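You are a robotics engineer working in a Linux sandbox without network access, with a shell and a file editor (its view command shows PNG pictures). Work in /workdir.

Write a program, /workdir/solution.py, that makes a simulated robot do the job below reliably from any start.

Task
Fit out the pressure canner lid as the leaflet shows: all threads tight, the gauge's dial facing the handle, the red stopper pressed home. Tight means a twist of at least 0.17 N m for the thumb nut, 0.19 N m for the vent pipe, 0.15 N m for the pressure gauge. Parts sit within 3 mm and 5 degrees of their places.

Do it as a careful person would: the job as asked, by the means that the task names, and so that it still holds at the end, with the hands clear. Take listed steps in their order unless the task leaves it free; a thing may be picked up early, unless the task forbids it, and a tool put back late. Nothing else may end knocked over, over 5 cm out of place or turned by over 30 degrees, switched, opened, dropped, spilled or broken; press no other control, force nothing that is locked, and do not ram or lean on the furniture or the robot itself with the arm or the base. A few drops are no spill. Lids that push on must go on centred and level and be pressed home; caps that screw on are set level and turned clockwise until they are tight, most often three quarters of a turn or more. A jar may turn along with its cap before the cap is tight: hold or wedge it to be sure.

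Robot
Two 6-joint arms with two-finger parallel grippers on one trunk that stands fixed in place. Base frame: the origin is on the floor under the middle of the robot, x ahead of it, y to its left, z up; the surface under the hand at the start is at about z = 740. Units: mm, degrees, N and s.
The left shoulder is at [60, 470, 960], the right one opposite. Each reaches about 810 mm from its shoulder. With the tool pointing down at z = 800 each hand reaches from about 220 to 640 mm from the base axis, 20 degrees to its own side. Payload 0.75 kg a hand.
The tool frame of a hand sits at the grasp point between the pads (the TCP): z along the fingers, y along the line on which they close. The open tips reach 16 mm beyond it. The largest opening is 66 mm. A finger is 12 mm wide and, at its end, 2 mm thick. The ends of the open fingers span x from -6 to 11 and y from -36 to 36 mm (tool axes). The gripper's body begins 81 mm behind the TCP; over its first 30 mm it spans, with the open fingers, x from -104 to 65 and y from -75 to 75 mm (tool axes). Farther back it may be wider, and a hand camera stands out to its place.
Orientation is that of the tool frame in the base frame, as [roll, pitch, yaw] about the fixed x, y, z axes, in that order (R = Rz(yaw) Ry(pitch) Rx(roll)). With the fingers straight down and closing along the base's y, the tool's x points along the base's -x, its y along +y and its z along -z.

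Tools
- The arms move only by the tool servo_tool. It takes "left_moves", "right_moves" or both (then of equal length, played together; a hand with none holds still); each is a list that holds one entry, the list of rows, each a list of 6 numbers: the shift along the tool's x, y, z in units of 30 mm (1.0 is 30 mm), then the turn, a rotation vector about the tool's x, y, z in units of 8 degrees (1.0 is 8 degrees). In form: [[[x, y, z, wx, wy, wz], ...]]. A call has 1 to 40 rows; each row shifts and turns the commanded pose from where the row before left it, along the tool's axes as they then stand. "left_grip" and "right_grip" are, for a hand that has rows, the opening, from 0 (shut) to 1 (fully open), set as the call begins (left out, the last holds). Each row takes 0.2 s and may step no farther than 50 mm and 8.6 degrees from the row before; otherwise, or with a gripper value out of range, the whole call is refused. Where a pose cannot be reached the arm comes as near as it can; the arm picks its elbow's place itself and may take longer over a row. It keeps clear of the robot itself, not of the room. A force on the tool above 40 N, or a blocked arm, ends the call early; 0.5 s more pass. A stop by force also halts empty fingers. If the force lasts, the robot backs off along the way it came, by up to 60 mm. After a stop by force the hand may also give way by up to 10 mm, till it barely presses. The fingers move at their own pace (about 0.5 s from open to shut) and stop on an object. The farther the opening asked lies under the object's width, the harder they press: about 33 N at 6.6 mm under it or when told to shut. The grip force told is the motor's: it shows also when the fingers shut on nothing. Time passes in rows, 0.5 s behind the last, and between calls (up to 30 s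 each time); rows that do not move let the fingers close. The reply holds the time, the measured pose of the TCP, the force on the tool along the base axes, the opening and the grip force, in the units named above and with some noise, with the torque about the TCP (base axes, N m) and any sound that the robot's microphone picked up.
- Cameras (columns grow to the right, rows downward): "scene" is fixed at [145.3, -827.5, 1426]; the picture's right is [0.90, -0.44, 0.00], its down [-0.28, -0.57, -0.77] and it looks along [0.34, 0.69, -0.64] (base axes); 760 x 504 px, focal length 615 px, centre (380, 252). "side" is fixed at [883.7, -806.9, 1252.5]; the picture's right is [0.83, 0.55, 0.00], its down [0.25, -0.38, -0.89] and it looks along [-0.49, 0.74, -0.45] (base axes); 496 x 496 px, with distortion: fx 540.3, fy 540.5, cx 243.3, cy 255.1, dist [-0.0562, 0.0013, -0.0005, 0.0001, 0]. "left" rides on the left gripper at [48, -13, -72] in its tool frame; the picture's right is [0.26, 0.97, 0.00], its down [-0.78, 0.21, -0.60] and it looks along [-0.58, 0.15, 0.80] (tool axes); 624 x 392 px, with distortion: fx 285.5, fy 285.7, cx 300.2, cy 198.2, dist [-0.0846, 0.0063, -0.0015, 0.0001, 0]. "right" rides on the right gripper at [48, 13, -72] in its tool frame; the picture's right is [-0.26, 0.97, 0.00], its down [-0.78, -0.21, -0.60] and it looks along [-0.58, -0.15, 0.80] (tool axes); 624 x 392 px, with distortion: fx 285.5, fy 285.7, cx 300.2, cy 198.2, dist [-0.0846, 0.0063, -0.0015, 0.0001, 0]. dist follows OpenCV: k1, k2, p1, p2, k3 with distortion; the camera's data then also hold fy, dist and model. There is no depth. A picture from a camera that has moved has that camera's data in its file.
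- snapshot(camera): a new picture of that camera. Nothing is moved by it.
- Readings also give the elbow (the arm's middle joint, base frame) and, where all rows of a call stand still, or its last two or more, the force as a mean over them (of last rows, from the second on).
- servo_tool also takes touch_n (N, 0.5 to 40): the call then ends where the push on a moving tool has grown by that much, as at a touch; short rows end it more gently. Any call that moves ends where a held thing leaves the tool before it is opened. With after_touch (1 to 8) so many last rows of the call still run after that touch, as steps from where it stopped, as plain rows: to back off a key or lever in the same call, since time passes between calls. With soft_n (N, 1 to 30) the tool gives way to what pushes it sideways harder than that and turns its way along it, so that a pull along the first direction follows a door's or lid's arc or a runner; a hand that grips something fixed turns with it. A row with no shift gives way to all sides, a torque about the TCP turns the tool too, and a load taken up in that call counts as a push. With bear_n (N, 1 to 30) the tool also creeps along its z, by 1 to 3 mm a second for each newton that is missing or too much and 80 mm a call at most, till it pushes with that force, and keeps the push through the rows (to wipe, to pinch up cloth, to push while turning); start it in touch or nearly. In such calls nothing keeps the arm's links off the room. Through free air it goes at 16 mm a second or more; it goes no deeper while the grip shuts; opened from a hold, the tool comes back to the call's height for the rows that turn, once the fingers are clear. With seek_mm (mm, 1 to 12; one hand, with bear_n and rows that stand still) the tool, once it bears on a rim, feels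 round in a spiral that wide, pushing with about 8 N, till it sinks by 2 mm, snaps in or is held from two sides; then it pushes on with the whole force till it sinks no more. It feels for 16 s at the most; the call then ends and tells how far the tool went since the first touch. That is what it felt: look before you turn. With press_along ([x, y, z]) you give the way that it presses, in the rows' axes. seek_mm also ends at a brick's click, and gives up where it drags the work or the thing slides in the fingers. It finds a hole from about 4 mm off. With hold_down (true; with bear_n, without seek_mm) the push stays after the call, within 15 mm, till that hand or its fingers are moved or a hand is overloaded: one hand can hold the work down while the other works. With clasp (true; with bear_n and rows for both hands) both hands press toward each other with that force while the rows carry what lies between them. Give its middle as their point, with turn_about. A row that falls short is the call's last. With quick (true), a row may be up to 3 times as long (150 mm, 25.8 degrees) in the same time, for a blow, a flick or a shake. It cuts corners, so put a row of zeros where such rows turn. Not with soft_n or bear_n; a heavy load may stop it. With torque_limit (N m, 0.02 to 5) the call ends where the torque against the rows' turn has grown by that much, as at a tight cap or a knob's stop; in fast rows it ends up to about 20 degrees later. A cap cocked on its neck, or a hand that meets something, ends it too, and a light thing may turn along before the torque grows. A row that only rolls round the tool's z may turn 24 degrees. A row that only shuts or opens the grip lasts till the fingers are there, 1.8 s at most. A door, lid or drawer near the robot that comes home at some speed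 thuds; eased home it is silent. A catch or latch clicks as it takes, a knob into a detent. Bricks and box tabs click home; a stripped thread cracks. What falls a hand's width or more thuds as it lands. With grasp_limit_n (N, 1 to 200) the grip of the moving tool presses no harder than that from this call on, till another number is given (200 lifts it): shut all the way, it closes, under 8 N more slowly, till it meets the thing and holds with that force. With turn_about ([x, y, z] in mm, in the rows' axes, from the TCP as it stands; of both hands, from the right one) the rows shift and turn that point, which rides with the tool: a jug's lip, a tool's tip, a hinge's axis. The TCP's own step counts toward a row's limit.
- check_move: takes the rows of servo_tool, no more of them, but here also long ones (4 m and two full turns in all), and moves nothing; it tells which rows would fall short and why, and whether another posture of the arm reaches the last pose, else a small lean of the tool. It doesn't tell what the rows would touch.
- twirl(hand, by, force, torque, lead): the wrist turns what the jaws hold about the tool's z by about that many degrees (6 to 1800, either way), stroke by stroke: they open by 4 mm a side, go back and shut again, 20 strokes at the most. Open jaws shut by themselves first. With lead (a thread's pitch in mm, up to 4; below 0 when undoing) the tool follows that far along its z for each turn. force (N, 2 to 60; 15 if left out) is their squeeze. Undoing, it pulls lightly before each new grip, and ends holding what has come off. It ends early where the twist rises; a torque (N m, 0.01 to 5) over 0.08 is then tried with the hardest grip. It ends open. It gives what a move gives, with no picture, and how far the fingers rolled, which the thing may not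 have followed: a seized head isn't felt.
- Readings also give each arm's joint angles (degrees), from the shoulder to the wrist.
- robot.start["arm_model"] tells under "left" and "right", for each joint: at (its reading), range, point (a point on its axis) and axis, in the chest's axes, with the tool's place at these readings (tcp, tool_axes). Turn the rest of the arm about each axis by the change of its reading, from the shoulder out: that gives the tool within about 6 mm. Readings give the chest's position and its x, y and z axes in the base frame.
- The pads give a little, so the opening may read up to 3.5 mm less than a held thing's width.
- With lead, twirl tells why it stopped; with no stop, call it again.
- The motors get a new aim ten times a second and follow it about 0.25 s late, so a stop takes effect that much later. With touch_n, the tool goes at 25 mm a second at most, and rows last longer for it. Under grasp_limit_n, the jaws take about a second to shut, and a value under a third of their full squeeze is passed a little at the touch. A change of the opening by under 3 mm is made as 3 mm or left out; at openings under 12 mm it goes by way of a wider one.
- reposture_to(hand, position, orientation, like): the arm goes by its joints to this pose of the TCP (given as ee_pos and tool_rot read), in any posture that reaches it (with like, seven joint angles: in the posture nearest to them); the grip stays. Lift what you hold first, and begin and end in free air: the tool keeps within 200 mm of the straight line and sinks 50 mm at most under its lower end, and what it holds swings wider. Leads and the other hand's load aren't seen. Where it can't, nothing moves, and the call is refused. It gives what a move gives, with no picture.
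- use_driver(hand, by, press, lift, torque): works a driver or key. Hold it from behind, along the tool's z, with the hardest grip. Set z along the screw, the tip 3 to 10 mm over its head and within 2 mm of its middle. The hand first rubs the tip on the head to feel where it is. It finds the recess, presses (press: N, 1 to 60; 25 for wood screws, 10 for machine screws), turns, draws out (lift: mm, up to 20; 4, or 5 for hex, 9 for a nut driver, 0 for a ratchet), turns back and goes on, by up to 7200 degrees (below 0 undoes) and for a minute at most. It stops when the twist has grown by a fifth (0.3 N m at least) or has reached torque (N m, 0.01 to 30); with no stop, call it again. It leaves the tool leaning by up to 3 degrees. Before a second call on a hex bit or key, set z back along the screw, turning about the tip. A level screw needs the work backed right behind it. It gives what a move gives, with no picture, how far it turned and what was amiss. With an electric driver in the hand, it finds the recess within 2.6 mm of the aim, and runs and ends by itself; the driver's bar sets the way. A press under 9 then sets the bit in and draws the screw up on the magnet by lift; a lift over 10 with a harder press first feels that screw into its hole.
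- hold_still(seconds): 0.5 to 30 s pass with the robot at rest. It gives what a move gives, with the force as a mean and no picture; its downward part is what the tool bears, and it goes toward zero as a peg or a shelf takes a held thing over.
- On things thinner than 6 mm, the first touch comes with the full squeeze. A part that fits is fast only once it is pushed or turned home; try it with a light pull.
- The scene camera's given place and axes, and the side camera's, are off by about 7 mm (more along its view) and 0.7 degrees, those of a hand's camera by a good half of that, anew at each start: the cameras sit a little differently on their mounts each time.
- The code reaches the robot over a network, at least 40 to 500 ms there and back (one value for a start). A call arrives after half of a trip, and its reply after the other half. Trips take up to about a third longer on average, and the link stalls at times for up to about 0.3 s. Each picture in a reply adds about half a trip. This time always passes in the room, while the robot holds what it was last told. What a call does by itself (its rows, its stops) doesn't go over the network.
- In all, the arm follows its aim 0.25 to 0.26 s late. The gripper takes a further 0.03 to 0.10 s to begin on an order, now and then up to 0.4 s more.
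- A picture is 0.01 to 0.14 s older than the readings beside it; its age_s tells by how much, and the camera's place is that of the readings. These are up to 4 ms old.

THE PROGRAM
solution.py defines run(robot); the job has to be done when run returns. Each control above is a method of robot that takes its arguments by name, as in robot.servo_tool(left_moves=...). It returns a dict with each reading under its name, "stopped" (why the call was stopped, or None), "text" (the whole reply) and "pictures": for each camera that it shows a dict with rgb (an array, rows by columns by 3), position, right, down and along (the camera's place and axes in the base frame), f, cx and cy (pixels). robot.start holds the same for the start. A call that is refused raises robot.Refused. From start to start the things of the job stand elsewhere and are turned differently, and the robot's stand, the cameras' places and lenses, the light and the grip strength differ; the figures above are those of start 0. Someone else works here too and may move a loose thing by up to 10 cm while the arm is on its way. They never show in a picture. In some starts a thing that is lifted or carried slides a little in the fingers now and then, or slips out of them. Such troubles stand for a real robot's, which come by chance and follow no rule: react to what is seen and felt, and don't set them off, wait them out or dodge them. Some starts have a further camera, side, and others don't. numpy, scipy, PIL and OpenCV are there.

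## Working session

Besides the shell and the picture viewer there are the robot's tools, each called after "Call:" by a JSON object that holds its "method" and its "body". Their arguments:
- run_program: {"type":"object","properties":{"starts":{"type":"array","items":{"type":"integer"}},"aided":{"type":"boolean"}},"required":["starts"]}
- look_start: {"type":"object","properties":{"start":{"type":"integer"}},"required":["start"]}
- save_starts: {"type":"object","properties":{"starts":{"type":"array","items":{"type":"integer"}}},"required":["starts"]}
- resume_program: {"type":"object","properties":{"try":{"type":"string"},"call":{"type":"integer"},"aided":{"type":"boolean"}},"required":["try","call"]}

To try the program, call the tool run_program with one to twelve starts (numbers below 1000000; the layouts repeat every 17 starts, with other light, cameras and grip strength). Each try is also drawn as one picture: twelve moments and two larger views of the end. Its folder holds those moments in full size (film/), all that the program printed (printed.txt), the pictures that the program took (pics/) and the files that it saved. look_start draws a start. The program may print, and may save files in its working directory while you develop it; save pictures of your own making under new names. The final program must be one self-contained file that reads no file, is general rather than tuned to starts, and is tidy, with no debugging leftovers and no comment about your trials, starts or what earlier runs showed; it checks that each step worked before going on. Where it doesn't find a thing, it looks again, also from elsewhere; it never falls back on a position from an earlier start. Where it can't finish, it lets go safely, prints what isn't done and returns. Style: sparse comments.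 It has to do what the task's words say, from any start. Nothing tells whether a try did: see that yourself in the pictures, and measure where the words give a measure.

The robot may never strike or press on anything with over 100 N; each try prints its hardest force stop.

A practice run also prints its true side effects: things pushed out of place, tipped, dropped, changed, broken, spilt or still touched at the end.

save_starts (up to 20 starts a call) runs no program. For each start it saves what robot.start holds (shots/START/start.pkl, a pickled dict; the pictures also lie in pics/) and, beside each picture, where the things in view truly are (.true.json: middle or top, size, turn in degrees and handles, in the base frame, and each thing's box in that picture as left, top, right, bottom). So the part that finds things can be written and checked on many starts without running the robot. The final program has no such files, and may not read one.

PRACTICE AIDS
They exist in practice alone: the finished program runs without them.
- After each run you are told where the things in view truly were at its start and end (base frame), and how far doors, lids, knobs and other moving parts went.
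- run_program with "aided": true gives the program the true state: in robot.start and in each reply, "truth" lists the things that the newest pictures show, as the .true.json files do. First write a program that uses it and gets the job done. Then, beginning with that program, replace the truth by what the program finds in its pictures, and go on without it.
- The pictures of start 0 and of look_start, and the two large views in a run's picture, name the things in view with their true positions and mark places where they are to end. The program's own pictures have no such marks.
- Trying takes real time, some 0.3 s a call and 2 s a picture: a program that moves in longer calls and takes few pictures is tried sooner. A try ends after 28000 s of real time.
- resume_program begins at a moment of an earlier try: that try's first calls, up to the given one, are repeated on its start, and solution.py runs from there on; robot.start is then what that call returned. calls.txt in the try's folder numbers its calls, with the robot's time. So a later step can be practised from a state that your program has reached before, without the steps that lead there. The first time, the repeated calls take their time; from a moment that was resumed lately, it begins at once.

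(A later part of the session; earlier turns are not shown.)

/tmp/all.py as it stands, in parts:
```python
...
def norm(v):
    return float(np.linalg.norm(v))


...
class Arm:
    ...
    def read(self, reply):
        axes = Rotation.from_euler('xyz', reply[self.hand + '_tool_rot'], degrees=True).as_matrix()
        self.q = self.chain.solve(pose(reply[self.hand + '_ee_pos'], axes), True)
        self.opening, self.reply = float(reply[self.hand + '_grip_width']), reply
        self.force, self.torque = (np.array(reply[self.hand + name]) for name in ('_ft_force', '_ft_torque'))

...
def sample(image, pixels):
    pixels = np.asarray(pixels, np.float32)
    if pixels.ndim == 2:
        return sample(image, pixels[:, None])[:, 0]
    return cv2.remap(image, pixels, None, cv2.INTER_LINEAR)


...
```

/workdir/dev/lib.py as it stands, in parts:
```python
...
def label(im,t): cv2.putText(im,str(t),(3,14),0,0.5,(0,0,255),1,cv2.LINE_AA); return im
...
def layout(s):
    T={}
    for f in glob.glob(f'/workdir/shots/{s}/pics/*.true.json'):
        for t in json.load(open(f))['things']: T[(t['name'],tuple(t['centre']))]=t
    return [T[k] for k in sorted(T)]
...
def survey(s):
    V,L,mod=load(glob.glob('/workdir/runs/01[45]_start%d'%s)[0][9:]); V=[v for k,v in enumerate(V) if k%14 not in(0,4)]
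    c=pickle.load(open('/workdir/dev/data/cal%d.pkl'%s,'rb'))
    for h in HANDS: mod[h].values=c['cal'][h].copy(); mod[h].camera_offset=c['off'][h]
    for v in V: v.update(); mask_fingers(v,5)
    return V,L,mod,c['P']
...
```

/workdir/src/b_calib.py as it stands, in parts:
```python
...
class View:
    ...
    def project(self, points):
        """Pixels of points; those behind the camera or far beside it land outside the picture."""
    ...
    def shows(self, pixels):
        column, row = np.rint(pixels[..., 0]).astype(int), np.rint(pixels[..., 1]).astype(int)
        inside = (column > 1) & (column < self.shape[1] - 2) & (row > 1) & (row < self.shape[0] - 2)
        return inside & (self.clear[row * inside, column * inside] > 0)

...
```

```bash
cd /workdir && cat dev/lib.py dev/rec.py dev/mk.sh dev/par.sh dev/e12.py dev/t12.py dev/t13.py dev/cal_all.py
```

```text
import glob,sys,pickle,time,os
sys.path.insert(0,'/workdir/dev')
from mont import mont
exec(compile(''.join(open(f).read() for f in sorted(glob.glob('/workdir/src/*.py'))),'/tmp/all.py','exec'))
open('/tmp/all.py','w').write(''.join(open(f).read() for f in sorted(glob.glob('/workdir/src/*.py'))))
np.set_printoptions(precision=2,suppress=True,linewidth=220)
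def rpy(a): return Rotation.from_euler('xyz',a,degrees=True).as_matrix()
def load(run,models=None):
    """views (in order) and the log"""
    if not run.startswith('runs/'): run=glob.glob('/workdir/runs/%s*'%run)[0]
    L=pickle.load(open(run+'/log.pkl','rb'))
    pngs=[f for f in sorted(glob.glob(run+'/pics/*.png'),key=lambda f:int(os.path.basename(f).split('_')[0])) if not os.path.basename(f).startswith('000')]
    models=models or {h:ArmModel(h) for h in HANDS}
    V=[];last=L['start'];k=0
    for n,(name,kw,d) in enumerate(L['log']):
        if 'left_ee_pos' in d: last=d
        for c,p in d['pictures'].items():
            f=pngs[k];k+=1; assert c in f
            if c in HANDS:
                p=dict(p,rgb=cv2.imread(f)[...,::-1].copy()); v=View(p,models[c],last[c+'_grip_width']); v.call=n+1; v.file=f; v.truth=d.get('truth'); V.append(v)
    return V,L,models
def load5():
    V,L,mod=load('005'); c=pickle.load(open('/workdir/dev/cal_7.pkl','rb'))
    for h in HANDS: mod[h].values=c[h].copy()
    for v in V: v.update()
    return V,L,mod
def tri(obs):
    rays=np.array([v.rays([p])[0] for v,p in obs]);eyes=np.array([v.eye for v,p in obs])
    A=np.eye(3)-rays[:,:,None]*rays[:,None]; x=np.linalg.solve(A.sum(0),np.einsum('nij,nj->i',A,eyes))
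    return x,np.array([norm(v.project(x)-p) for v,p in obs])
def crop(v,p,half,size=300,lines=(),up=True):
    """magnified crop about the 3D point p, half = half width in mm"""
    c=v.project(p); d=(np.asarray(p)-v.eye)@v.camera[:3,2]; h=half*285/max(d,1); s=size/(2*h)
    M=np.array([[s,0,size/2-s*c[0]],[0,s,size/2-s*c[1]]])
    if up: M=np.array([[-1,0,size-1],[0,-1,size-1]])@np.vstack([M,[0,0,1]])
    im=cv2.warpAffine(v.rgb[...,::-1],M,(size,size),flags=cv2.INTER_CUBIC)
    for pts,col in lines:
        if len(pts)==0: continue
        u=(v.project(pts) if np.shape(pts)[-1]==3 else np.asarray(pts))@M[:,:2].T+M[:,2]
        for x in u.reshape(-1,2):
            if np.abs(x).max()<5000: cv2.circle(im,tuple(np.round(x*8).astype(int).tolist()),6,col,-1,cv2.LINE_AA,3)
    return im
def label(im,t): cv2.putText(im,str(t),(3,14),0,0.5,(0,0,255),1,cv2.LINE_AA); return im
def measure(build,p,T,views,reaches=(5,4,3,2,2,1.5,1.5),spread=(5,5,5,5,5,.01),out=None,half=30,centre=(0,0,0),pw=0.3,size=300):
    from scipy.spatial import cKDTree
    p=np.array(p,float); T0=T.copy()
    def edges(p,T):
        sh=build(p)
        for v in views:
            P,t,o,own=outline(sh,apply(inverse(T),v.eye)); P=apply(T,P); u=v.project(P)
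            yield v,u,unit((v.project(P+0.1*t@T[:3,:3].T)-u)[:,::-1]*[1,-1])
    mv=lambda T,x: pose(T[:3,3]+x[:3],rot(x[3:6])@T[:3,:3])
    for reach in reaches:
        obs=[];idx=[]
        for v,u,n in edges(p,T):
            ok=v.shows(u); u=u[ok];n=n[ok]
            if len(u)<3: obs.append(np.zeros((0,2))); continue
            st=np.arange(-reach,reach+.01,0.1); S=edge_strength(v,u,n,st); b=(S*np.exp(-(st/reach/2)**2)).argmax(1); g=(S.max(1)>5)&(b>0)&(b<len(st)-1)
            obs.append((u+st[b][:,None]*n)[g])
        def res(x):
            o=[]
            for (v,u,n),ob in zip(edges(p+x[6:],mv(T,x)),obs):
                j=cKDTree(u).query(ob)[1]; o.append(((ob-u[j])*n[j]).sum(1))
            return np.concatenate(o)
        x=np.zeros(6+len(p)); r=res(x); J=np.array([(res(x+0.02*e)-r)/0.02 for e in np.eye(len(x))]).T
        w=1/(1+(r/(reach/2))**2)**2*(np.abs(J).max(1)<8)
        Pr=np.diag(np.r_[1/np.square(spread),np.full(len(p),pw)])
        dr=np.r_[T[:3,3]-T0[:3,3],rotvec(T[:3,:3]@T0[:3,:3].T),np.zeros(len(p))]
        x=-np.linalg.solve(J.T@(w[:,None]*J)+Pr,J.T@(w*r)+Pr@dr); p=p+x[6:]; T=mv(T,x)
    print('med %.2f'%np.median(np.abs(r)),'p',p,'at',T[:3,3],'z',T[:3,2],'x',T[:3,0])
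    return p,T,[crop(v,apply(T,centre),half,size,[(u,(255,0,255))]) for v,u,n in edges(p,T)]
import json
def layout(s):
    T={}
    for f in glob.glob(f'/workdir/shots/{s}/pics/*.true.json'):
        for t in json.load(open(f))['things']: T[(t['name'],tuple(t['centre']))]=t
    return [T[k] for k in sorted(T)]
def plot(series,w=900,h=240,title='',dots=True):
    im=np.full((h,w,3),255,np.uint8); X=np.concatenate([s[0] for s in series]);Y=np.concatenate([s[1] for s in series])
    x0,x1,y0,y1=X.min(),X.max(),Y.min(),Y.max(); px=lambda x,y:np.c_[30+(x-x0)/(x1-x0+1e-9)*(w-40),h-10-(y-y0)/(y1-y0+1e-9)*(h-20)].round().astype(np.int32)
    st=10**np.floor(np.log10((y1-y0)/2+1e-9)); st*=5 if (y1-y0)/st>12 else 1
    for g in np.arange(np.ceil(y0/st),y1/st)*st:
        p=px(np.array([x0,x1]),np.array([g,g])); cv2.line(im,tuple(p[0].tolist()),tuple(p[1].tolist()),(225,225,225)); cv2.putText(im,'%g'%round(g,4),(0,int(p[0][1])),0,.33,(0,0,0))
    for (x,y),c in zip(series,[(200,0,0),(0,0,220),(0,150,0),(0,150,200),(150,0,150),(0,0,0)]*9):
        p=px(np.array(x),np.array(y)); cv2.polylines(im,[p],False,c,1,cv2.LINE_AA)
        if dots:
            for q in p: cv2.circle(im,tuple(q.tolist()),2,c,-1)
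    cv2.putText(im,title,(40,12),0,.45,(0,0,0)); return im
def survey(s):
    V,L,mod=load(glob.glob('/workdir/runs/01[45]_start%d'%s)[0][9:]); V=[v for k,v in enumerate(V) if k%14 not in(0,4)]
    c=pickle.load(open('/workdir/dev/data/cal%d.pkl'%s,'rb'))
    for h in HANDS: mod[h].values=c['cal'][h].copy(); mod[h].camera_offset=c['off'][h]
    for v in V: v.update(); mask_fingers(v,5)
    return V,L,mod,c['P']
KIND={'bridge handle':'handle','pressure gauge':'gauge','pressure regulator':'regulator','safety stopper':'stopper','sealing washer':'washer','thumb nut':'nut','vent pipe':'pipe','weight ring':'ring'}
HEIGHT={k:max(s.corners[:,2].max() for s in sh) for k,sh in SHAPES.items()}


import pickle, time
class Rec:
    def __init__(s, robot):
        s.r=robot; s.start=robot.start; s.Refused=robot.Refused; s.log=[]; s.n=0; s.truth={}; s.notes=[]
    def __getattr__(s, name):
        def f(**k):
            s.n+=1
            r=getattr(s.r,name)(**k)
            d={a:b for a,b in r.items() if a not in('pictures',)}
            d['pictures']={c:{a:b for a,b in p.items() if a!='rgb'} for c,p in r.get('pictures',{}).items()}
            s.log.append((name,k,d)); s.lastreply=r
            return r
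        return f
    def save(s):
        pickle.dump(dict(log=s.log,notes=s.notes,start={a:b for a,b in s.start.items() if a!='pictures'}),open('log.pkl','wb'))
np.set_printoptions(precision=2,suppress=True,linewidth=220)
def run(robot):
    r=Rec(robot)
    try: experiment(r)
    finally: r.save()
#!/bin/bash
cd /workdir; cat src/*.py dev/rec.py "$@" > solution.py; python3 -c "import ast;ast.parse(open('solution.py').read())"
#!/bin/bash
cd /workdir; export OMP_NUM_THREADS=1 OPENBLAS_NUM_THREADS=1
python3 $1 0 1 2 3 4 5 6 7 8 > /tmp/a.txt 2>&1 &  python3 $1 9 10 11 12 13 14 15 16 > /tmp/b.txt 2>&1; wait; cat /tmp/a.txt /tmp/b.txt
SURVEY=[(300,510,1000,35,-10,0),(340,420,970,-30,-10,-25),(380,410,990,-90,-25,-5),(420,460,980,-90,-5,-5),(560,400,1000,-10,15,0),(520,280,980,-60,-30,25),(490,230,950,-80,-15,15),(450,10,930,-80,35,-10),(260,0,970,-100,-15,0),(380,0,1010,30,-30,-25),(450,160,990,50,-30,-10),(430,330,1010,50,-25,-25),(250,100,980,-20,-5,-5),(230,80,960,20,35,-25)]
def experiment(r):
    arms={h:Arm(r,h) for h in HANDS}
    def to(a,T): a.follow(a.sweep(a.model.motor_angles(T)))
    park=lambda a: to(a,pose([250,450*a.side,1030],pointing_down(0)))
    for a in arms.values(): a.anchor(); park(a)
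    r.snapshot(camera='scene')
    for a in arms.values():
        for x,y,z,f,l,b in SURVEY:
            to(a,pose([x,y*a.side,z],rot(f*a.side*EZ)@rot(b*a.side*EX)@pointing_down(0,l))); a.look()
        park(a)
exec(open('/workdir/dev/lib.py').read())
ims=[]
X,Y=np.meshgrid(np.arange(800,160,-2.),np.arange(640,-640,-2.),indexing='ij')
for s in map(int,sys.argv[1:]):
    V,L,mod,P=survey(s)
    G=np.dstack([X,Y,np.full(X.shape,752.)]); S=[];W=[]
    for v in V:
        u=v.project(G); d=G-v.eye; r=np.linalg.norm(d,axis=2); ok=v.shows(u)&(-d[...,2]/r>0.45)
        S.append(sample(v.rgb,u)); W.append(ok)
    S=np.array(S,np.float32); W=np.array(W); S[~W]=np.nan
    import warnings; warnings.simplefilter('ignore')
    M=np.nan_to_num(np.nanmedian(S,0)).astype(np.uint8)[...,::-1].copy()
    for p in P:
        if p[2]>735: cv2.circle(M,(int((640-p[1])/2),int((800-p[0])/2)),1,(0,0,255) if p[2]>790 else (255,0,0) if p[2]>746 else (0,255,255),-1)
    ims.append(label(M,s))
    if s==0: ims.append(cv2.applyColorMap((W.sum(0)*20).clip(0,255).astype(np.uint8),cv2.COLORMAP_JET))
mont(ims,2,'v/m.png')
exec(open('/workdir/dev/lib.py').read())
cv2.setNumThreads(1)
def best_views(V,p,n):
    ok=[v for v in V if v.shows(v.project(p+12*np.array([[0,0,0],[1,0,0],[-1,0,0],[0,1,0],[0,-1,0.]]))).mean()>.7]
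    return sorted(ok,key=lambda v:norm(v.eye-p)**2/(v.eye-p)[2])[:n]
for s in map(int,sys.argv[1:]):
    V,L,mod,P=survey(s); things=[t for t in layout(s) if t['name'] in KIND]; A=[];B=[]
    for t in things:
        k=KIND[t['name']]
        if k in('washer','ring','regulator') and t['tilt']<3:
            c=np.array(t['centre']); vs=best_views(V,c,5)
            T,sc,_=max((fit(SHAPES[k],pose(c+[dx,dy,-HEIGHT[k]/2]),vs,(6,6,4,1,1,1),(5,4,3,2,1.5)) for dx in(-8,0,8) for dy in(-8,0,8)),key=lambda f:f[1])
            if sc>.6: A.append(c);B.append(apply(T,[0,0,HEIGHT[k]/2]))
    A=np.array(A);B=np.array(B)
    if len(A)<2: print(s,'bad',len(A)); continue
    c0=np.array([450,0,750.]); J=np.vstack([np.c_[np.eye(3),np.radians(np.cross(EZ,a-c0)),np.radians(np.cross(EX,a-c0))] for a in A]); x=np.linalg.solve(J.T@J+np.diag([0,0,0,1,1.]),J.T@(B-A).ravel())
    F=pose(c0+x[:3],rot([x[4],0,x[3]]))@pose(-c0); out=[]; o=''
    for t in things:
        k=KIND[t['name']]; c=apply(F,t['centre']); vs=best_views(V,c,5); tl=t['tilt']
        if k=='handle': Rs=[rot((t['yaw']+90+x[3])*EZ)@rot(e*tl*EX) for e in(1,-1)]
        elif k=='gauge': Rs=[rot(h*EZ)@rot(90*EY) for h in range(0,360,20)]
        else: Rs=[rot(h*EZ)@rot(tl*EY) for h in range(0,360,30 if 10<tl<170 else 360)]
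        T,sc,_=max((fit(SHAPES[k],pose(c-R[:,2]*HEIGHT[k]/2,R),vs,(4,4,4,10,10,10),(5,4,3,2,1.5)) for R in Rs),key=lambda f:f[1]); out.append((k,T,sc)); m=apply(T,[0,0,HEIGHT[k]/2])-c
        o+=' %s%.0f(%.0f,%.0f,%.0f)'%(k[:2],100*sc,*m)
    print(s,x.round(1),mod['left'].values[18:].round(1),o.replace('-0','0')); pickle.dump((out,F),open('dev/data/parts%d.pkl'%s,'wb'))
exec(open('/workdir/dev/lib.py').read())
cv2.setNumThreads(1)
for s in map(int,sys.argv[1:]):
    V,L,mod=load(glob.glob('runs/01[45]_start%d'%s)[0]); V=[v for k,v in enumerate(V) if k%14 not in(0,4)]
    t=time.time()
    for h in HANDS: mod[h].camera_offset=np.mean([v.given[:3,3]-L['log'][v.call-2][2][h+'_ee_pos'] for v in V if v.model.hand==h],0)
    for v in V: v.update()
    for v in V: mask_fingers(v,12)
    P,S=feature_tracks(V,[v.clear>0 for v in V]); t1=time.time(); P,e,play,C=adjust(V,P,S)
    good=np.bincount(S[e<1,1].astype(int),minlength=len(P))>=3
    print(s,'pts',len(P),good.sum(),'med %.2f inl %.2f'%(np.median(e),(e<1.2).mean()),'min/view',np.bincount(S[e<1.2,0].astype(int),minlength=24).min(),'play %.3f %.2f'%(np.degrees(play[:,:3]).std(),play[:,3:].std()),'t %.0f %.0f'%(t1-t,time.time()-t1),mod['left'].values[18:],'sd',np.sqrt(np.diag(C))[[0,1,2,3,4,5,12,13,14]])
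    pickle.dump(dict(cal={h:mod[h].values for h in HANDS},P=P[good],off={h:mod[h].camera_offset for h in HANDS}),open('dev/data/cal%d.pkl'%s,'wb'))
```

```bash
cd /workdir && cat dev/x.py dev/e5.py dev/e6.py dev/e7.py dev/e8.py dev/e9.py dev/e10.py dev/t16.py; cat dev/mont.py; ls runs start0 start0/pics; cat start0/pics/000_scene.true.json 2>/dev/null | head -c 1500
```

```text
CAL={}
def setup(r,start):
    arms={h:Arm(r,h) for h in HANDS}
    for h in HANDS: arms[h].model.values=np.array(CAL[start][h])
    return arms
def tr(r,name,near=None):
    T=[t for t in (r.lastreply if r.log else r.start).get('truth',[]) if name in t['name'] and 'size' in t]
    return [(t['centre'],t['yaw'],t['tilt']) for t in T]
def to(a,T,**k):
    q=a.angles(T)
    if q is None: print('unreachable',T[:3,3]); return False
    s=a.follow(a.sweep(q),**k)
    if s: print(s)
    return True
def park(a): to(a,pose([250,450*a.side,1030],pointing_down(0)))
def hop(a,T,z=900,**k):
    if a.tool[2,3]<z-20: a.move(shifted(a.tool,(z-a.tool[2,3])*EZ))
    to(a,shifted(T,max(z-T[2,3],0)*EZ),**k); a.move(T)
def look(a):
    v=a.look(); mask_fingers(v); return v
def eye(a,p,facing,up=70,lean=0):
    G=pose(np.array(p)+up*EZ-bearing(facing)*(up-16)*0.4,pointing_down(facing,lean))
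    hop(a,G,G[2,3]+10); return look(a)
def hold_pose(p,facing,lean=0,at=(1,0,11)):
    R=pointing_down(facing,lean); return pose(np.array(p)-R@np.array(at,float),R)
def in_hand(a,kind,G):
    v=look(a); T,s,C=fit(SHAPES[kind],v.tool@G,[v],(4,.4,4,1,8,1),(14,10,6,4,3,2,2),v.tool[:3,:3])
    G2=inverse(v.tool)@T; print('in hand',kind,'%.2f'%s,G2[:3,3],'was',G[:3,3],'turn',rotvec(G2[:3,:3]@G[:3,:3].T),'open',a.opening)
    a.robot.notes.append((a.robot.n,kind,T)); return G2
def show(a,tag,G=np.eye(4),ref=np.zeros(3)):
    T=a.tool@G; print('%-8s #%d t=%.1f'%(tag,a.robot.n,a.reply['clock']),T[:3,3]-ref,'tilt',T[:2,2]*57.3,'F',a.force,'M',a.torque,'w',a.opening,a.reply['stopped'] or '')
def extra(a):
    print('   TEXT:',' | '.join(l for l in a.reply['text'].split('\n') if not l.startswith(('left_','right_','chest','clock')))[:700])
CAL[7]={'left': [-0.4907, -0.1635, -0.0573, 1.0226, 0.2608, 2.0544, 0.0, -0.0074, 0.0066, 0.0936, -0.1052, -0.0, 3.5386, -1.3339, -3.5151, 0.219, -0.1313, -0.0435, 0.0094, -0.0911, -0.3135], 'right': [-0.1435, -0.0806, -0.3889, 0.7824, 0.5094, -2.2134, 0.0, 0.0077, -0.0092, 0.0096, -0.0593, -0.0, -5.3368, -3.8863, 6.5923, -0.2903, -0.0983, -0.0329, -0.0094, 0.0911, 0.3134]}
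def resume(r,start):
    arms=setup(r,start)
    for a in arms.values(): a.aim_known=False
    return arms
def locate(a,kind,T,facings=(0,-70),spread=(8,8,3,.1,.1,.1),h=10,up=50):
    vs=[eye(a,apply(T,[0,0,h]),f,up) for f in facings]
    T,s,_=fit(SHAPES[kind],T,vs,spread,(12,8,6,4,3,2,2)); print(kind,'at %.2f'%s,T[:3,3],T[:3,2]); return T
def pick(a,kind,P,T,opening=40,force=200,back=25,up=70):
    pre=shifted(T,-back*T[:3,2]); hop(a,pre,max(pre[2,3],830),opening=opening); a.settle(pre,within=1,height=3,tries=2); a.move(T,6); a.settle(T,(0,0,12),.8,1,3); show(a,'pre',ref=T[:3,3])
    G=inverse(a.tool)@P; a.grip(0,force); show(a,'shut',ref=T[:3,3]); a.move(shifted(a.tool,up*EZ)); return in_hand(a,kind,G)
def upright(p,G,facing):
    """tool pose that has the part upright at p, camera facing so"""
    R=np.linalg.inv(G[:3,:3]); x=-R[:,0]
    return pose(p,rot((facing-heading(x))*EZ))@inverse(G)
def insert(a,kind,G,p,facing,steps,z=880):
    hop(a,upright(p+20*EZ,G,facing),z); a.move(upright(p+5*EZ,G,facing),6); a.settle(upright(p+5*EZ,G,facing),G[:3,3],.6,2.5); G=in_hand(a,kind,G); show(a,'above',G,p)
    for dz in steps:
        a.move(upright(p+dz*EZ,G,facing),1.5,free=False); show(a,'down%g'%dz,G,p)
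    return in_hand(a,kind,G)
def call(a,name,**k):
    a.read(getattr(a.robot,name)(hand=a.hand,**k)); a.forget_aim(); extra(a)
LID7=pose([406.95,19.9,741.5],rot(.55*EZ))
def now(a,name,near):
    """truth after a look near a place"""
    eye(a,np.array([near[0],near[1],760.]),0,110); T=tr(a.robot,name); print(T)
    return np.array(min(T,key=lambda t:norm(np.array(t[0][:2])-near[:2]))[0])
def roll(a,deg,pace=23,**k):
    n=int(abs(deg)/pace)+1; s=a.play([[0,0,0,0,0,deg/n/8]]*n,**k)
    if s: a.aim[5]=a.motors[5]
    else: a.aim[5]-=a.side*deg
    return s
def turnpos(a): return -a.side*a.motors[5]
def sounds(a):
    return [l for l in a.reply['text'].split('\n') if 'sound' in l.lower() or 'heard' in l.lower()]
def find_lid(r,a,guess=None):
    if guess is None:
        eye(a,np.array([380,60*a.side,800.]),-30*a.side,130); c,yaw,_=[t for t in tr(r,'canner lid') if t[0][2]<800][0]; guess=pose([c[0]+1,c[1]+1,741.5],rot((yaw+90.5)*EZ))
    vs=[eye(a,apply(guess,[-30,30*a.side,60]),f*a.side,u) for f,u in((-20,90),(-80,75))]
    T,s,_=fit(LID,guess,vs,(8,8,1.5,.1,.1,4)); print('lid %.2f'%s,T[:3,3],'%.2f'%heading(T[:3,0])); return T
def opened(a,w=45,up=50):
    a.grip(w); a.move(shifted(a.tool,up*EZ))
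SURVEY=[(330,330,1000,0,0,0),(250,400,950,-10,-20,0),(470,400,950,-35,-10,15),(460,200,930,30,-10,-10),(330,100,1000,-20,-5,0),
 (400,70,930,-60,10,-15),(450,150,1000,-20,35,10),(350,20,950,40,15,20),(270,150,900,-30,15,-20),(500,300,900,-85,0,10)]
def experiment(r):
    arms={h:Arm(r,h) for h in HANDS}
    def to(a,T,**k):
        q=a.angles(T)
        if q is None: print('unreachable',T[:3,3]); return False
        s=a.follow(a.sweep(q),**k)
        if s: print(s)
        return True
    park=lambda a: to(a,pose([250,450*a.side,1030],pointing_down(0)))
    for a in arms.values(): park(a)
    V=[]
    for a in arms.values():
        for x,y,z,f,l,b in SURVEY:
            R=rot(f*a.side*EZ)@rot(b*a.side*EX)@pointing_down(0,l)
            if to(a,pose([x,y*a.side,z],R)): V.append(a.look())
        park(a)
    T={t['name']:np.array(t['centre']) for t in r.start['truth']}
    rng=np.random.default_rng(0)
    def close(a,p,facings,z,lean=0):
        for f in facings:
            R=pointing_down(f,lean); G=pose([p[0],p[1],z],R)
            G=shifted(G,-bearing(f)*(z-16-p[2])*0.35)
            if a.angles(G) is None: print('skip',p,f); continue
            to(a,shifted(G,30*EZ)); a.move(G); e0=a.tool[:3,3]-G[:3,3]; n=r.n; ok=a.settle(G); print(e0,r.n-n,ok,a.tool[:3,3]-G[:3,3],rotvec(a.tool[:3,:3]@G[:3,:3].T)); a.look()
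        a.move(shifted(a.tool,60*EZ))
    a=arms['left']; lid=T['canner lid']
    close(a,T['bridge handle'],(0,-90,90),830)
    close(a,T['vent pipe'],(0,-90,90),810)
    close(a,T['safety stopper'],(0,-90,90),800)
    close(a,T['thumb nut'],(0,-90),800)
    close(a,T['sealing washer'],(0,-90),800)
    close(a,lid+[0,58,0],(0,-90),860)
    close(a,lid+[0,58,20],(-45,),870,30)
    close(a,lid+[-70,0,0],(0,-90),850)
    to(a,pose([lid[0]-60,lid[1]+60,880],pointing_down(-30)))
    for o in(66,50,35,25,12,0): a.grip(o); a.look()
    a.grip(66); park(a); print(a.lead)
    a=arms['right']
    close(a,T['pressure gauge'],(0,-90,90),830)
    close(a,T['pressure regulator'],(0,90),840)
    close(a,T['weight ring'],(0,90),810)
    close(a,lid+[-50,-50,0],(0,90),850)
    close(a,lid+[0,-58,20],(45,),870,30)
    close(a,lid+[75,0,0],(45,),870,30)
    to(a,pose([lid[0]-60,lid[1]-60,880],pointing_down(30)))
    for o in(66,35,0): a.grip(o); a.look()
    a.grip(66); print(a.lead)
    G=a.chain.forward(a.aim+[3,-3,-3,0,0,0]); J=list(a.aim[:2])+[0]+list(a.aim[2:])
    a.read(r.reposture_to(hand='right',position=list(G[:3,3]),orientation=list(Rotation.from_matrix(G[:3,:3]).as_euler('xyz',degrees=True)),like=J)); print(a.reply['clock'],a.aim+[3,-3,-3,0,0,0]-a.motors)
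    a.aim=a.aim+[3,-3,-3,0,0,0]; a.send([a.aim]); print(a.reply['clock'],a.aim-a.motors)
    close(a,lid+[-50,-50,0],(0,),850)
    park(a)
def experiment(r):
    arms=setup(r,7); a=arms['left']
    for b in arms.values(): park(b)
    lid=pose([406.9,20,741.5],rot(.55*EZ))
    H=pose([548.5,289.8,748.9],frame_along([.05,.07,1],[.62,-.78,0]))
    vs=[eye(a,[550,289,780],f) for f in(-52,20)]
    H,s,_=fit(SHAPES['handle'],H,vs); print('handle',s,H[:3,3],H[:3,2])
    # closing axis = handle x; tool x = -handle y
    R=H[:3,:3]@pointing_down(-90); T=pose(apply(H,[0,0,27])-R@[2,0,8],R)
    if abs(a.angles(T)[5])>120: R=H[:3,:3]@pointing_down(90); T=pose(apply(H,[0,0,27])-R@[2,0,8],R)
    hop(a,shifted(T,25*EZ),850,opening=45); a.settle(shifted(T,25*EZ)); a.move(T,8); a.settle(T); show(a,'pre',ref=T[:3,3])
    G=inverse(a.tool)@H
    a.grip(0); show(a,'shut',ref=T[:3,3]); a.move(shifted(a.tool,80*EZ)); G=in_hand(a,'handle',G)
    goals=[lid@pose([0,0,LID_TOP],rot(k*EZ)) for k in(0,180)]
    goal=min(goals,key=lambda g:abs(a.angles(shifted(g,50*EZ)@inverse(G))[5])); top=shifted(goal,(80-LID_TOP)*EZ)
    hop(a,shifted(top,25*EZ)@inverse(G),880); v=look(a)
    l2,s,_=fit(LID,lid,[v],(3,3,1,.1,.1,2)); print('lid',s,l2[:3,3],heading(l2[:3,0]))
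    a.move(shifted(top,6*EZ)@inverse(G),8); print(a.settle(shifted(top,5*EZ)@inverse(G),G[:3,3])); show(a,'above',G,top[:3,3]); G=in_hand(a,'handle',G)
    for dz in(2,-1,-4,-7):
        a.move(shifted(top,dz*EZ)@inverse(G),2,free=False); show(a,'down%d'%dz,G,top[:3,3])
    G=in_hand(a,'handle',G)
    if (a.tool@G)[2,3]-top[2,3]>-3:
        a.play([[0.]*6]*3,bear_n=6,seek_mm=4); extra(a); show(a,'seek',G,top[:3,3]); a.forget_aim(); G=in_hand(a,'handle',G)
    for dz in(-15,-25,-35,-42,-46):
        a.move(shifted(top,dz*EZ)@inverse(G),4,free=False); show(a,'down%d'%dz,G,top[:3,3])
    G=in_hand(a,'handle',G)
    a.grip(45); a.move(shifted(a.tool,70*EZ)); look(a); print(tr(r,'handle'),tr(r,'canner lid'))
def experiment(r):
    arms=resume(r,7); a=arms['left']; lid=LID7
    c=now(a,'nut',[265,349])
    P=locate(a,'nut',pose(c-[0,0,6.5]))
    G=pick(a,'nut',P,hold_pose(apply(P,[0,0,8]),0,0,(0,0,11)))
    p=apply(lid,STUDS[0])
    G=insert(a,'nut',G,p,-45,(1,-2,-5,-8))
    call(a,'twirl',by=180,force=10,lead=1.0); show(a,'twirl',G,p); look(a); print(tr(r,'nut'))
    for k in range(3):
        call(a,'twirl',by=720,force=10,lead=1.0,torque=0.25); show(a,'twirl',G,p); look(a); print(tr(r,'nut'))
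    a.move(shifted(a.tool,50*EZ)); look(a); print(tr(r,'nut'))
def experiment(r):
    a=Arm.__new__(Arm)
    d=r.servo_tool(left_moves=[[[0.]*6]]); r.start=d
    arms=resume(r,7); a=arms['left']; look(a)
    total=0; done=False
    for stroke in range(9):
        o=''
        while turnpos(a)<130 and not done:
            t0=turnpos(a); step=30 if abs(a.torque[2])<0.11 else 5
            roll(a,step,8); total+=turnpos(a)-t0
            o+=' %d:%.2f'%(total,a.torque[2])+str(sounds(a) or '')
            if abs(a.torque[2])>0.8 or sounds(a): done=True
            if r.n>150: done=True
        look(a); print(o,'z %.1f'%a.tool[2,3],a.opening,tr(r,'nut')[-1],tr(r,'canner lid')[0])
        if done: break
        a.grip(40); roll(a,-150-turnpos(a)); a.grip(0)
    extra(a); a.grip(45); a.move(shifted(a.tool,50*EZ)); look(a); print(tr(r,'nut'))
def experiment(r):
    arms=setup(r,7); rng=np.random.default_rng(1)
    for b in arms.values(): park(b)
    out=[]
    for h,p in(('left',(430,60,900)),('right',(400,-300,880))):
        a=arms[h]; to(a,pose(p,pointing_down(-30*a.side))); base=a.aim.copy()
        def step(d,rows=1,waits=0):
            a.send([a.aim+d*(k+1)/rows for k in range(rows)]); out.append((h,a.reply['clock'],*a.aim,*a.motors))
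            for _ in range(waits): a.send([a.aim]); out.append((h,a.reply['clock'],*a.aim,*a.motors))
        one=np.ones(6)
        for s in(1,-1): step(3*s*one,1,4)
        for s in(1,-1):
            for k in range(22): step(0.14*s*one)
        for s in(1,-1,1,-1): step(3*s*one,10,3)
        for s in(1,-1):
            for k in range(8): step(0.45*s*one,1,1)
        park(a)
    pickle.dump(out,open('id.pkl','wb'))
def experiment(r):
    arms=resume(r,7); a=arms['left']; park(a)
    lid=find_lid(r,a)
    # slide the lid by the handle
    T=hold_pose(apply(lid,[0,15,LID_TOP+27]),heading(lid[:3,0])-90,0,(2,0,9))
    hop(a,shifted(T,25*EZ),850,opening=45); a.move(T,6); a.settle(T,within=1,tries=2); a.grip(0); show(a,'bar',ref=T[:3,3])
    for k in(1,2,3):
        a.move(shifted(T,[-27*k,0,0]),5,free=False); show(a,'drag',ref=T[:3,3])
    opened(a); lid=find_lid(r,a); print(tr(r,'canner lid')[0])
    for near,site in(((375,250),GAUGE_PORT),((375,310),VENT_PORT)):
        c=now(a,'washer',near); P=locate(a,'washer',pose(c-[0,0,.5]),h=2)
        G=pick(a,'washer',P,hold_pose(apply(P,[0,0,2]),0,0,(2,0,12.5)))
        p=apply(lid,site); G=insert(a,'washer',G,p,-45,(1,-2,-5,-8))
        opened(a); look(a); print(tr(r,'washer'),tr(r,'canner lid')[0])
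    # where the pads hold
    c=now(a,'nut',(310,368))
    for x,z in((-9,11),(-6,11),(-3,11),(0,11),(4,11),(8,11),(11,11),(14,11),(2,14),(2,17)):
        c=now0=np.array(min(tr(r,'nut'),key=lambda t:norm(np.array(t[0])-c))[0]); 
        T=hold_pose(c+[0,.8,1],0,0,(x,0,z)); hop(a,shifted(T,12*EZ),T[2,3]+12,opening=40); a.move(T,5); a.settle(T,(0,0,12),.6,1,3)
        v=look(a); P,s,_=fit(SHAPES['nut'],pose(c-[0,0,7]),[v],(3,3,.5,.1,.1,.1)); g=apply(inverse(v.tool)@P,[0,0,8])
        w1=a.grip(0,6); w2=a.grip(0,200); v=look(a); P,s,_=fit(SHAPES['nut'],P,[v],(6,3,.5,.1,.1,.1),(20,12,8,4,2,2)); print('pad',g,w1,w2,apply(inverse(v.tool)@P,[0,0,8]),'%.2f'%s)
        a.grip(40); look(a)
    opened(a)
exec(open('/workdir/dev/lib.py').read())
rng=np.random.default_rng(0); D={}; tabs=[]
X,Y=np.meshgrid(np.arange(700,330,-6.),np.arange(520,-520,-6.),indexing='ij'); G=np.dstack([X,Y,np.full(X.shape,745.)])
for s in range(17):
    V,L,mod,P=survey(s); parts,F=pickle.load(open('dev/data/parts%d.pkl'%s,'rb')); lay=layout(s)
    inb=np.zeros(X.shape,bool); free=np.ones(X.shape,bool)
    for t in lay:
        c=apply(F,t['centre']); d=(G-c)@rot((t['yaw']+90)*EZ)
        if 'board' in t['name']: inb|=(np.abs(d[...,0])<135)&(np.abs(d[...,1])<95); free&=(np.abs(d[...,0])>165)|(np.abs(d[...,1])>125)
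        if t['name']=='canner lid': free&=(np.hypot(d[...,0],d[...,1])>170)&((X<c[0]+140)|(np.abs(Y-c[1])>340)); lid=pose(c-[0,0,40])
    for h in HANDS:
        vs=[v for v in V if v.model.hand==h]; lg=lambda c:np.log(c.astype(float)+4)
        get=lambda v,m: lg(sample(v.rgb,v.project(G))[m&v.shows(v.project(G))&((v.eye[2]-745)/np.linalg.norm(G-v.eye,axis=2)>.5)])
        ref=np.median(np.vstack([get(v,free) for v in vs]),0); tabs.append(np.r_[np.exp(ref)-4,np.std([np.median(get(v,free)) for v in vs if len(get(v,free))>50])])
        def add(k,px):
            if len(px): D.setdefault(k,[]).append((px-ref)[rng.integers(0,len(px),12)])
        for v in vs:
            add('table',get(v,free)); add('board',get(v,inb))
            for k,T,sc in parts+[('lid',lid,1)]:
                if norm(T[:3,3]-v.eye)>400: continue
                sh=[LID[1]] if k=='lid' else SHAPES[k]
                for tone in set(x.tone for x in sh)-{'hole'}:
                    m=cv2.erode(paint(v,[x for x in sh if x.tone==tone],T),np.ones((3,3)))&v.clear&~paint(v,[x for x in sh if x.tone!=tone] ,T,1)
                    add('lid' if k=='lid' else tone,lg(v.rgb[m>0]))
tabs=np.array(tabs); print(tabs.min(0),tabs.mean(0),tabs.max(0)); print(np.std(np.log(tabs[:,[0,2]]/tabs[:,[1]]),0))
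col=dict(table=(0,160,0),board=(0,140,255),brass=(0,200,200),blue=(255,0,0),red=(0,0,255),dark=(0,0,0),steel=(200,0,200),lid=(150,150,150))
A=np.full((700,700,3),255,np.uint8);B=A.copy()
for k,c in col.items():
    d=np.vstack(D[k]); a,b,l=d[:,0]-d[:,1],d[:,2]-d[:,1],d.mean(1); print('%-6s'%k,*[np.percentile(x,[2,10,50,90,98]) for x in(a,b,l)])
    for i in rng.integers(0,len(d),1500):
        cv2.circle(A,(int(250+a[i]*300),int(200-b[i]*300)),1,c,-1); cv2.circle(B,(int(250+a[i]*300),int(200-l[i]*250)),1,c,-1)
mont([A,B],2,'v/m.png')
import cv2,numpy as np,sys
def mont(ims,cols,out,scale=1.0):
    ims=[cv2.imread(i) if isinstance(i,str) else i for i in ims]
    h=max(i.shape[0] for i in ims);w=max(i.shape[1] for i in ims)
    rows=(len(ims)+cols-1)//cols
    M=np.zeros((rows*h,cols*w,3),np.uint8)
    for k,i in enumerate(ims): M[k//cols*h:k//cols*h+i.shape[0],k%cols*w:k%cols*w+i.shape[1]]=i
    if scale!=1: M=cv2.resize(M,None,fx=scale,fy=scale,interpolation=cv2.INTER_CUBIC if scale>1 else cv2.INTER_AREA)
    cv2.imwrite(out,M)
if __name__=='__main__':
    mont(sys.argv[4:],int(sys.argv[2]),sys.argv[1],float(sys.argv[3]))
runs:
002_start0
003_start3
003_start7
004_start7
005_start7
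006_start7
007_start7
008_start7
009_start7
010_start7
011_start7
012_start7
013_start7
014_start0
014_start1
014_start10
014_start11
014_start12
014_start2
014_start3
014_start4
014_start5
014_start6
014_start8
014_start9
015_start13
015_start14
015_start15
015_start16
015_start7

start0:
pics

start0/pics:
000_left.json
000_left.png
000_right.json
000_right.png
000_scene.json
000_scene.png
000_side.json
000_side.png
```

View /workdir/start0/pics/000_scene.png

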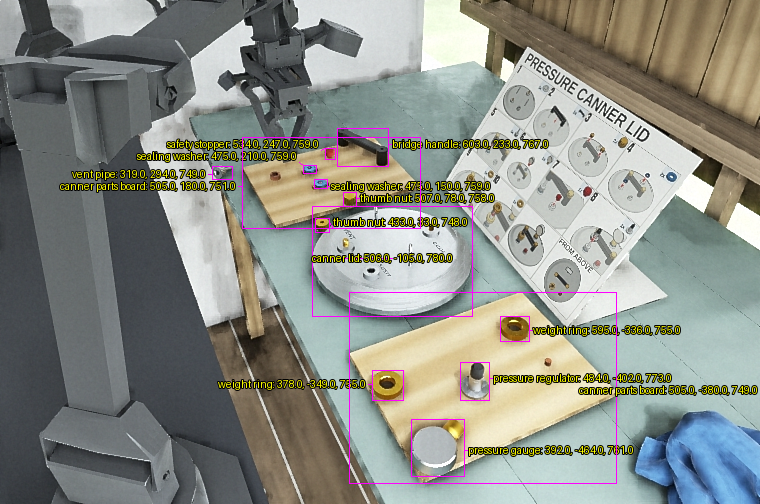

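```bash
cd /workdir && cat > dev/t17.py <<'EOF'
exec(open('/workdir/dev/lib.py').read())
import warnings; warnings.simplefilter('ignore')
X,Y=np.meshgrid(np.arange(780,180,-2.5),np.arange(600,-600,-2.5),indexing='ij')
for s in map(int,sys.argv[1:]):
    V,L,mod,P=survey(s)
    G=np.dstack([X,Y,np.full(X.shape,752.)]); S=[];W=[]
    for v in V:
        u=v.project(G); d=G-v.eye; r=np.linalg.norm(d,axis=2); ok=v.shows(u)&(-d[...,2]/r>0.45)
        S.append(sample(v.rgb,u)); W.append(ok)
    S=np.array(S,np.float32); W=np.array(W); S[~W]=np.nan
    M=np.nan_to_num(np.nanmedian(S,0)).astype(np.uint8)[...,::-1].copy()
    for sd in(1,-1): cv2.circle(M,(int((600-470*sd)/2.5),int((780-60)/2.5)),int(580/2.5),(0,0,255),1)
    cv2.imwrite('v/o%02d.png'%s,label(M,s))
EOF
dev/par.sh dev/t17.py; python3 dev/mont.py v/m.png 3 1 v/o??.png; python3 - <<'EOF'
exec(open('/workdir/dev/lib.py').read())
for t in layout(0): print(t)
EOF
```

```text
{'name': 'bridge handle', 'centre': [603.0, 233.0, 767.0], 'size': [140.0, 24.0, 34.0], 'yaw': -69.0, 'tilt': 0, 'foot_top_z': [750.0, 784.0], 'box': [264, 245, 336, 267]}
{'name': 'canner lid', 'centre': [506.0, -105.0, 780.0], 'size': [270.0, 270.0, 80.0], 'yaw': -87.0, 'tilt': 0, 'foot_top_z': [740.0, 820.0], 'box': [49, 70, 209, 224]}
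{'name': 'canner parts board', 'centre': [505.0, -380.0, 749.0], 'size': [220.0, 300.0, 19.0], 'yaw': -90.0, 'tilt': 0, 'foot_top_z': [740.0, 759.0], 'box': [-39, 8, 42, 115]}
{'name': 'canner parts board', 'centre': [505.0, 180.0, 751.0], 'size': [220.0, 300.0, 22.0], 'yaw': -90.0, 'tilt': 0, 'foot_top_z': [740.0, 761.0], 'box': [216, 104, 384, 271]}
{'name': 'pressure gauge', 'centre': [392.0, -464.0, 761.0], 'size': [56.0, 23.0, 74.0], 'yaw': -67.0, 'tilt': 90, 'foot_top_z': [749.0, 773.0]}
{'name': 'pressure regulator', 'centre': [484.0, -402.0, 773.0], 'size': [38.0, 38.0, 46.0], 'yaw': 86.0, 'tilt': 0, 'foot_top_z': [750.0, 796.0], 'box': [-38, 90, -30, 107]}
{'name': 'safety stopper', 'centre': [534.0, 247.0, 759.0], 'size': [21.0, 21.0, 18.0], 'yaw': -128.0, 'tilt': 0, 'foot_top_z': [750.0, 768.0], 'box': [313, 224, 325, 236]}
{'name': 'sealing washer', 'centre': [475.0, 150.0, 759.0], 'size': [25.0, 25.0, 4.0], 'yaw': -90.0, 'tilt': 0, 'foot_top_z': [757.0, 761.0], 'box': [271, 182, 286, 196]}
{'name': 'sealing washer', 'centre': [475.0, 210.0, 759.0], 'size': [25.0, 25.0, 4.0], 'yaw': -90.0, 'tilt': 0, 'foot_top_z': [757.0, 761.0], 'box': [304, 192, 319, 205]}
{'name': 'thumb nut', 'centre': [433.0, 33.0, 748.0], 'size': [25.0, 25.0, 16.0], 'yaw': -170.0, 'tilt': 180, 'foot_top_z': [740.0, 756.0], 'box': [207, 135, 224, 153]}
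{'name': 'thumb nut', 'centre': [507.0, 78.0, 758.0], 'size': [25.0, 25.0, 16.0], 'yaw': -60.0, 'tilt': 0, 'foot_top_z': [750.0, 766.0], 'box': [226, 183, 241, 199]}
{'name': 'vent pipe', 'centre': [319.0, 294.0, 749.0], 'size': [25.0, 25.0, 44.0], 'yaw': -63.0, 'tilt': 105, 'foot_top_z': [727.0, 772.0], 'box': [388, 114, 406, 143]}
{'name': 'weight ring', 'centre': [378.0, -349.0, 755.0], 'size': [42.0, 42.0, 10.0], 'yaw': 147.0, 'tilt': 0, 'foot_top_z': [750.0, 760.0], 'box': [-33, 19, -11, 55]}
{'name': 'weight ring', 'centre': [595.0, -336.0, 755.0], 'size': [42.0, 42.0, 10.0], 'yaw': -7.0, 'tilt': 0, 'foot_top_z': [750.0, 760.0]}
```

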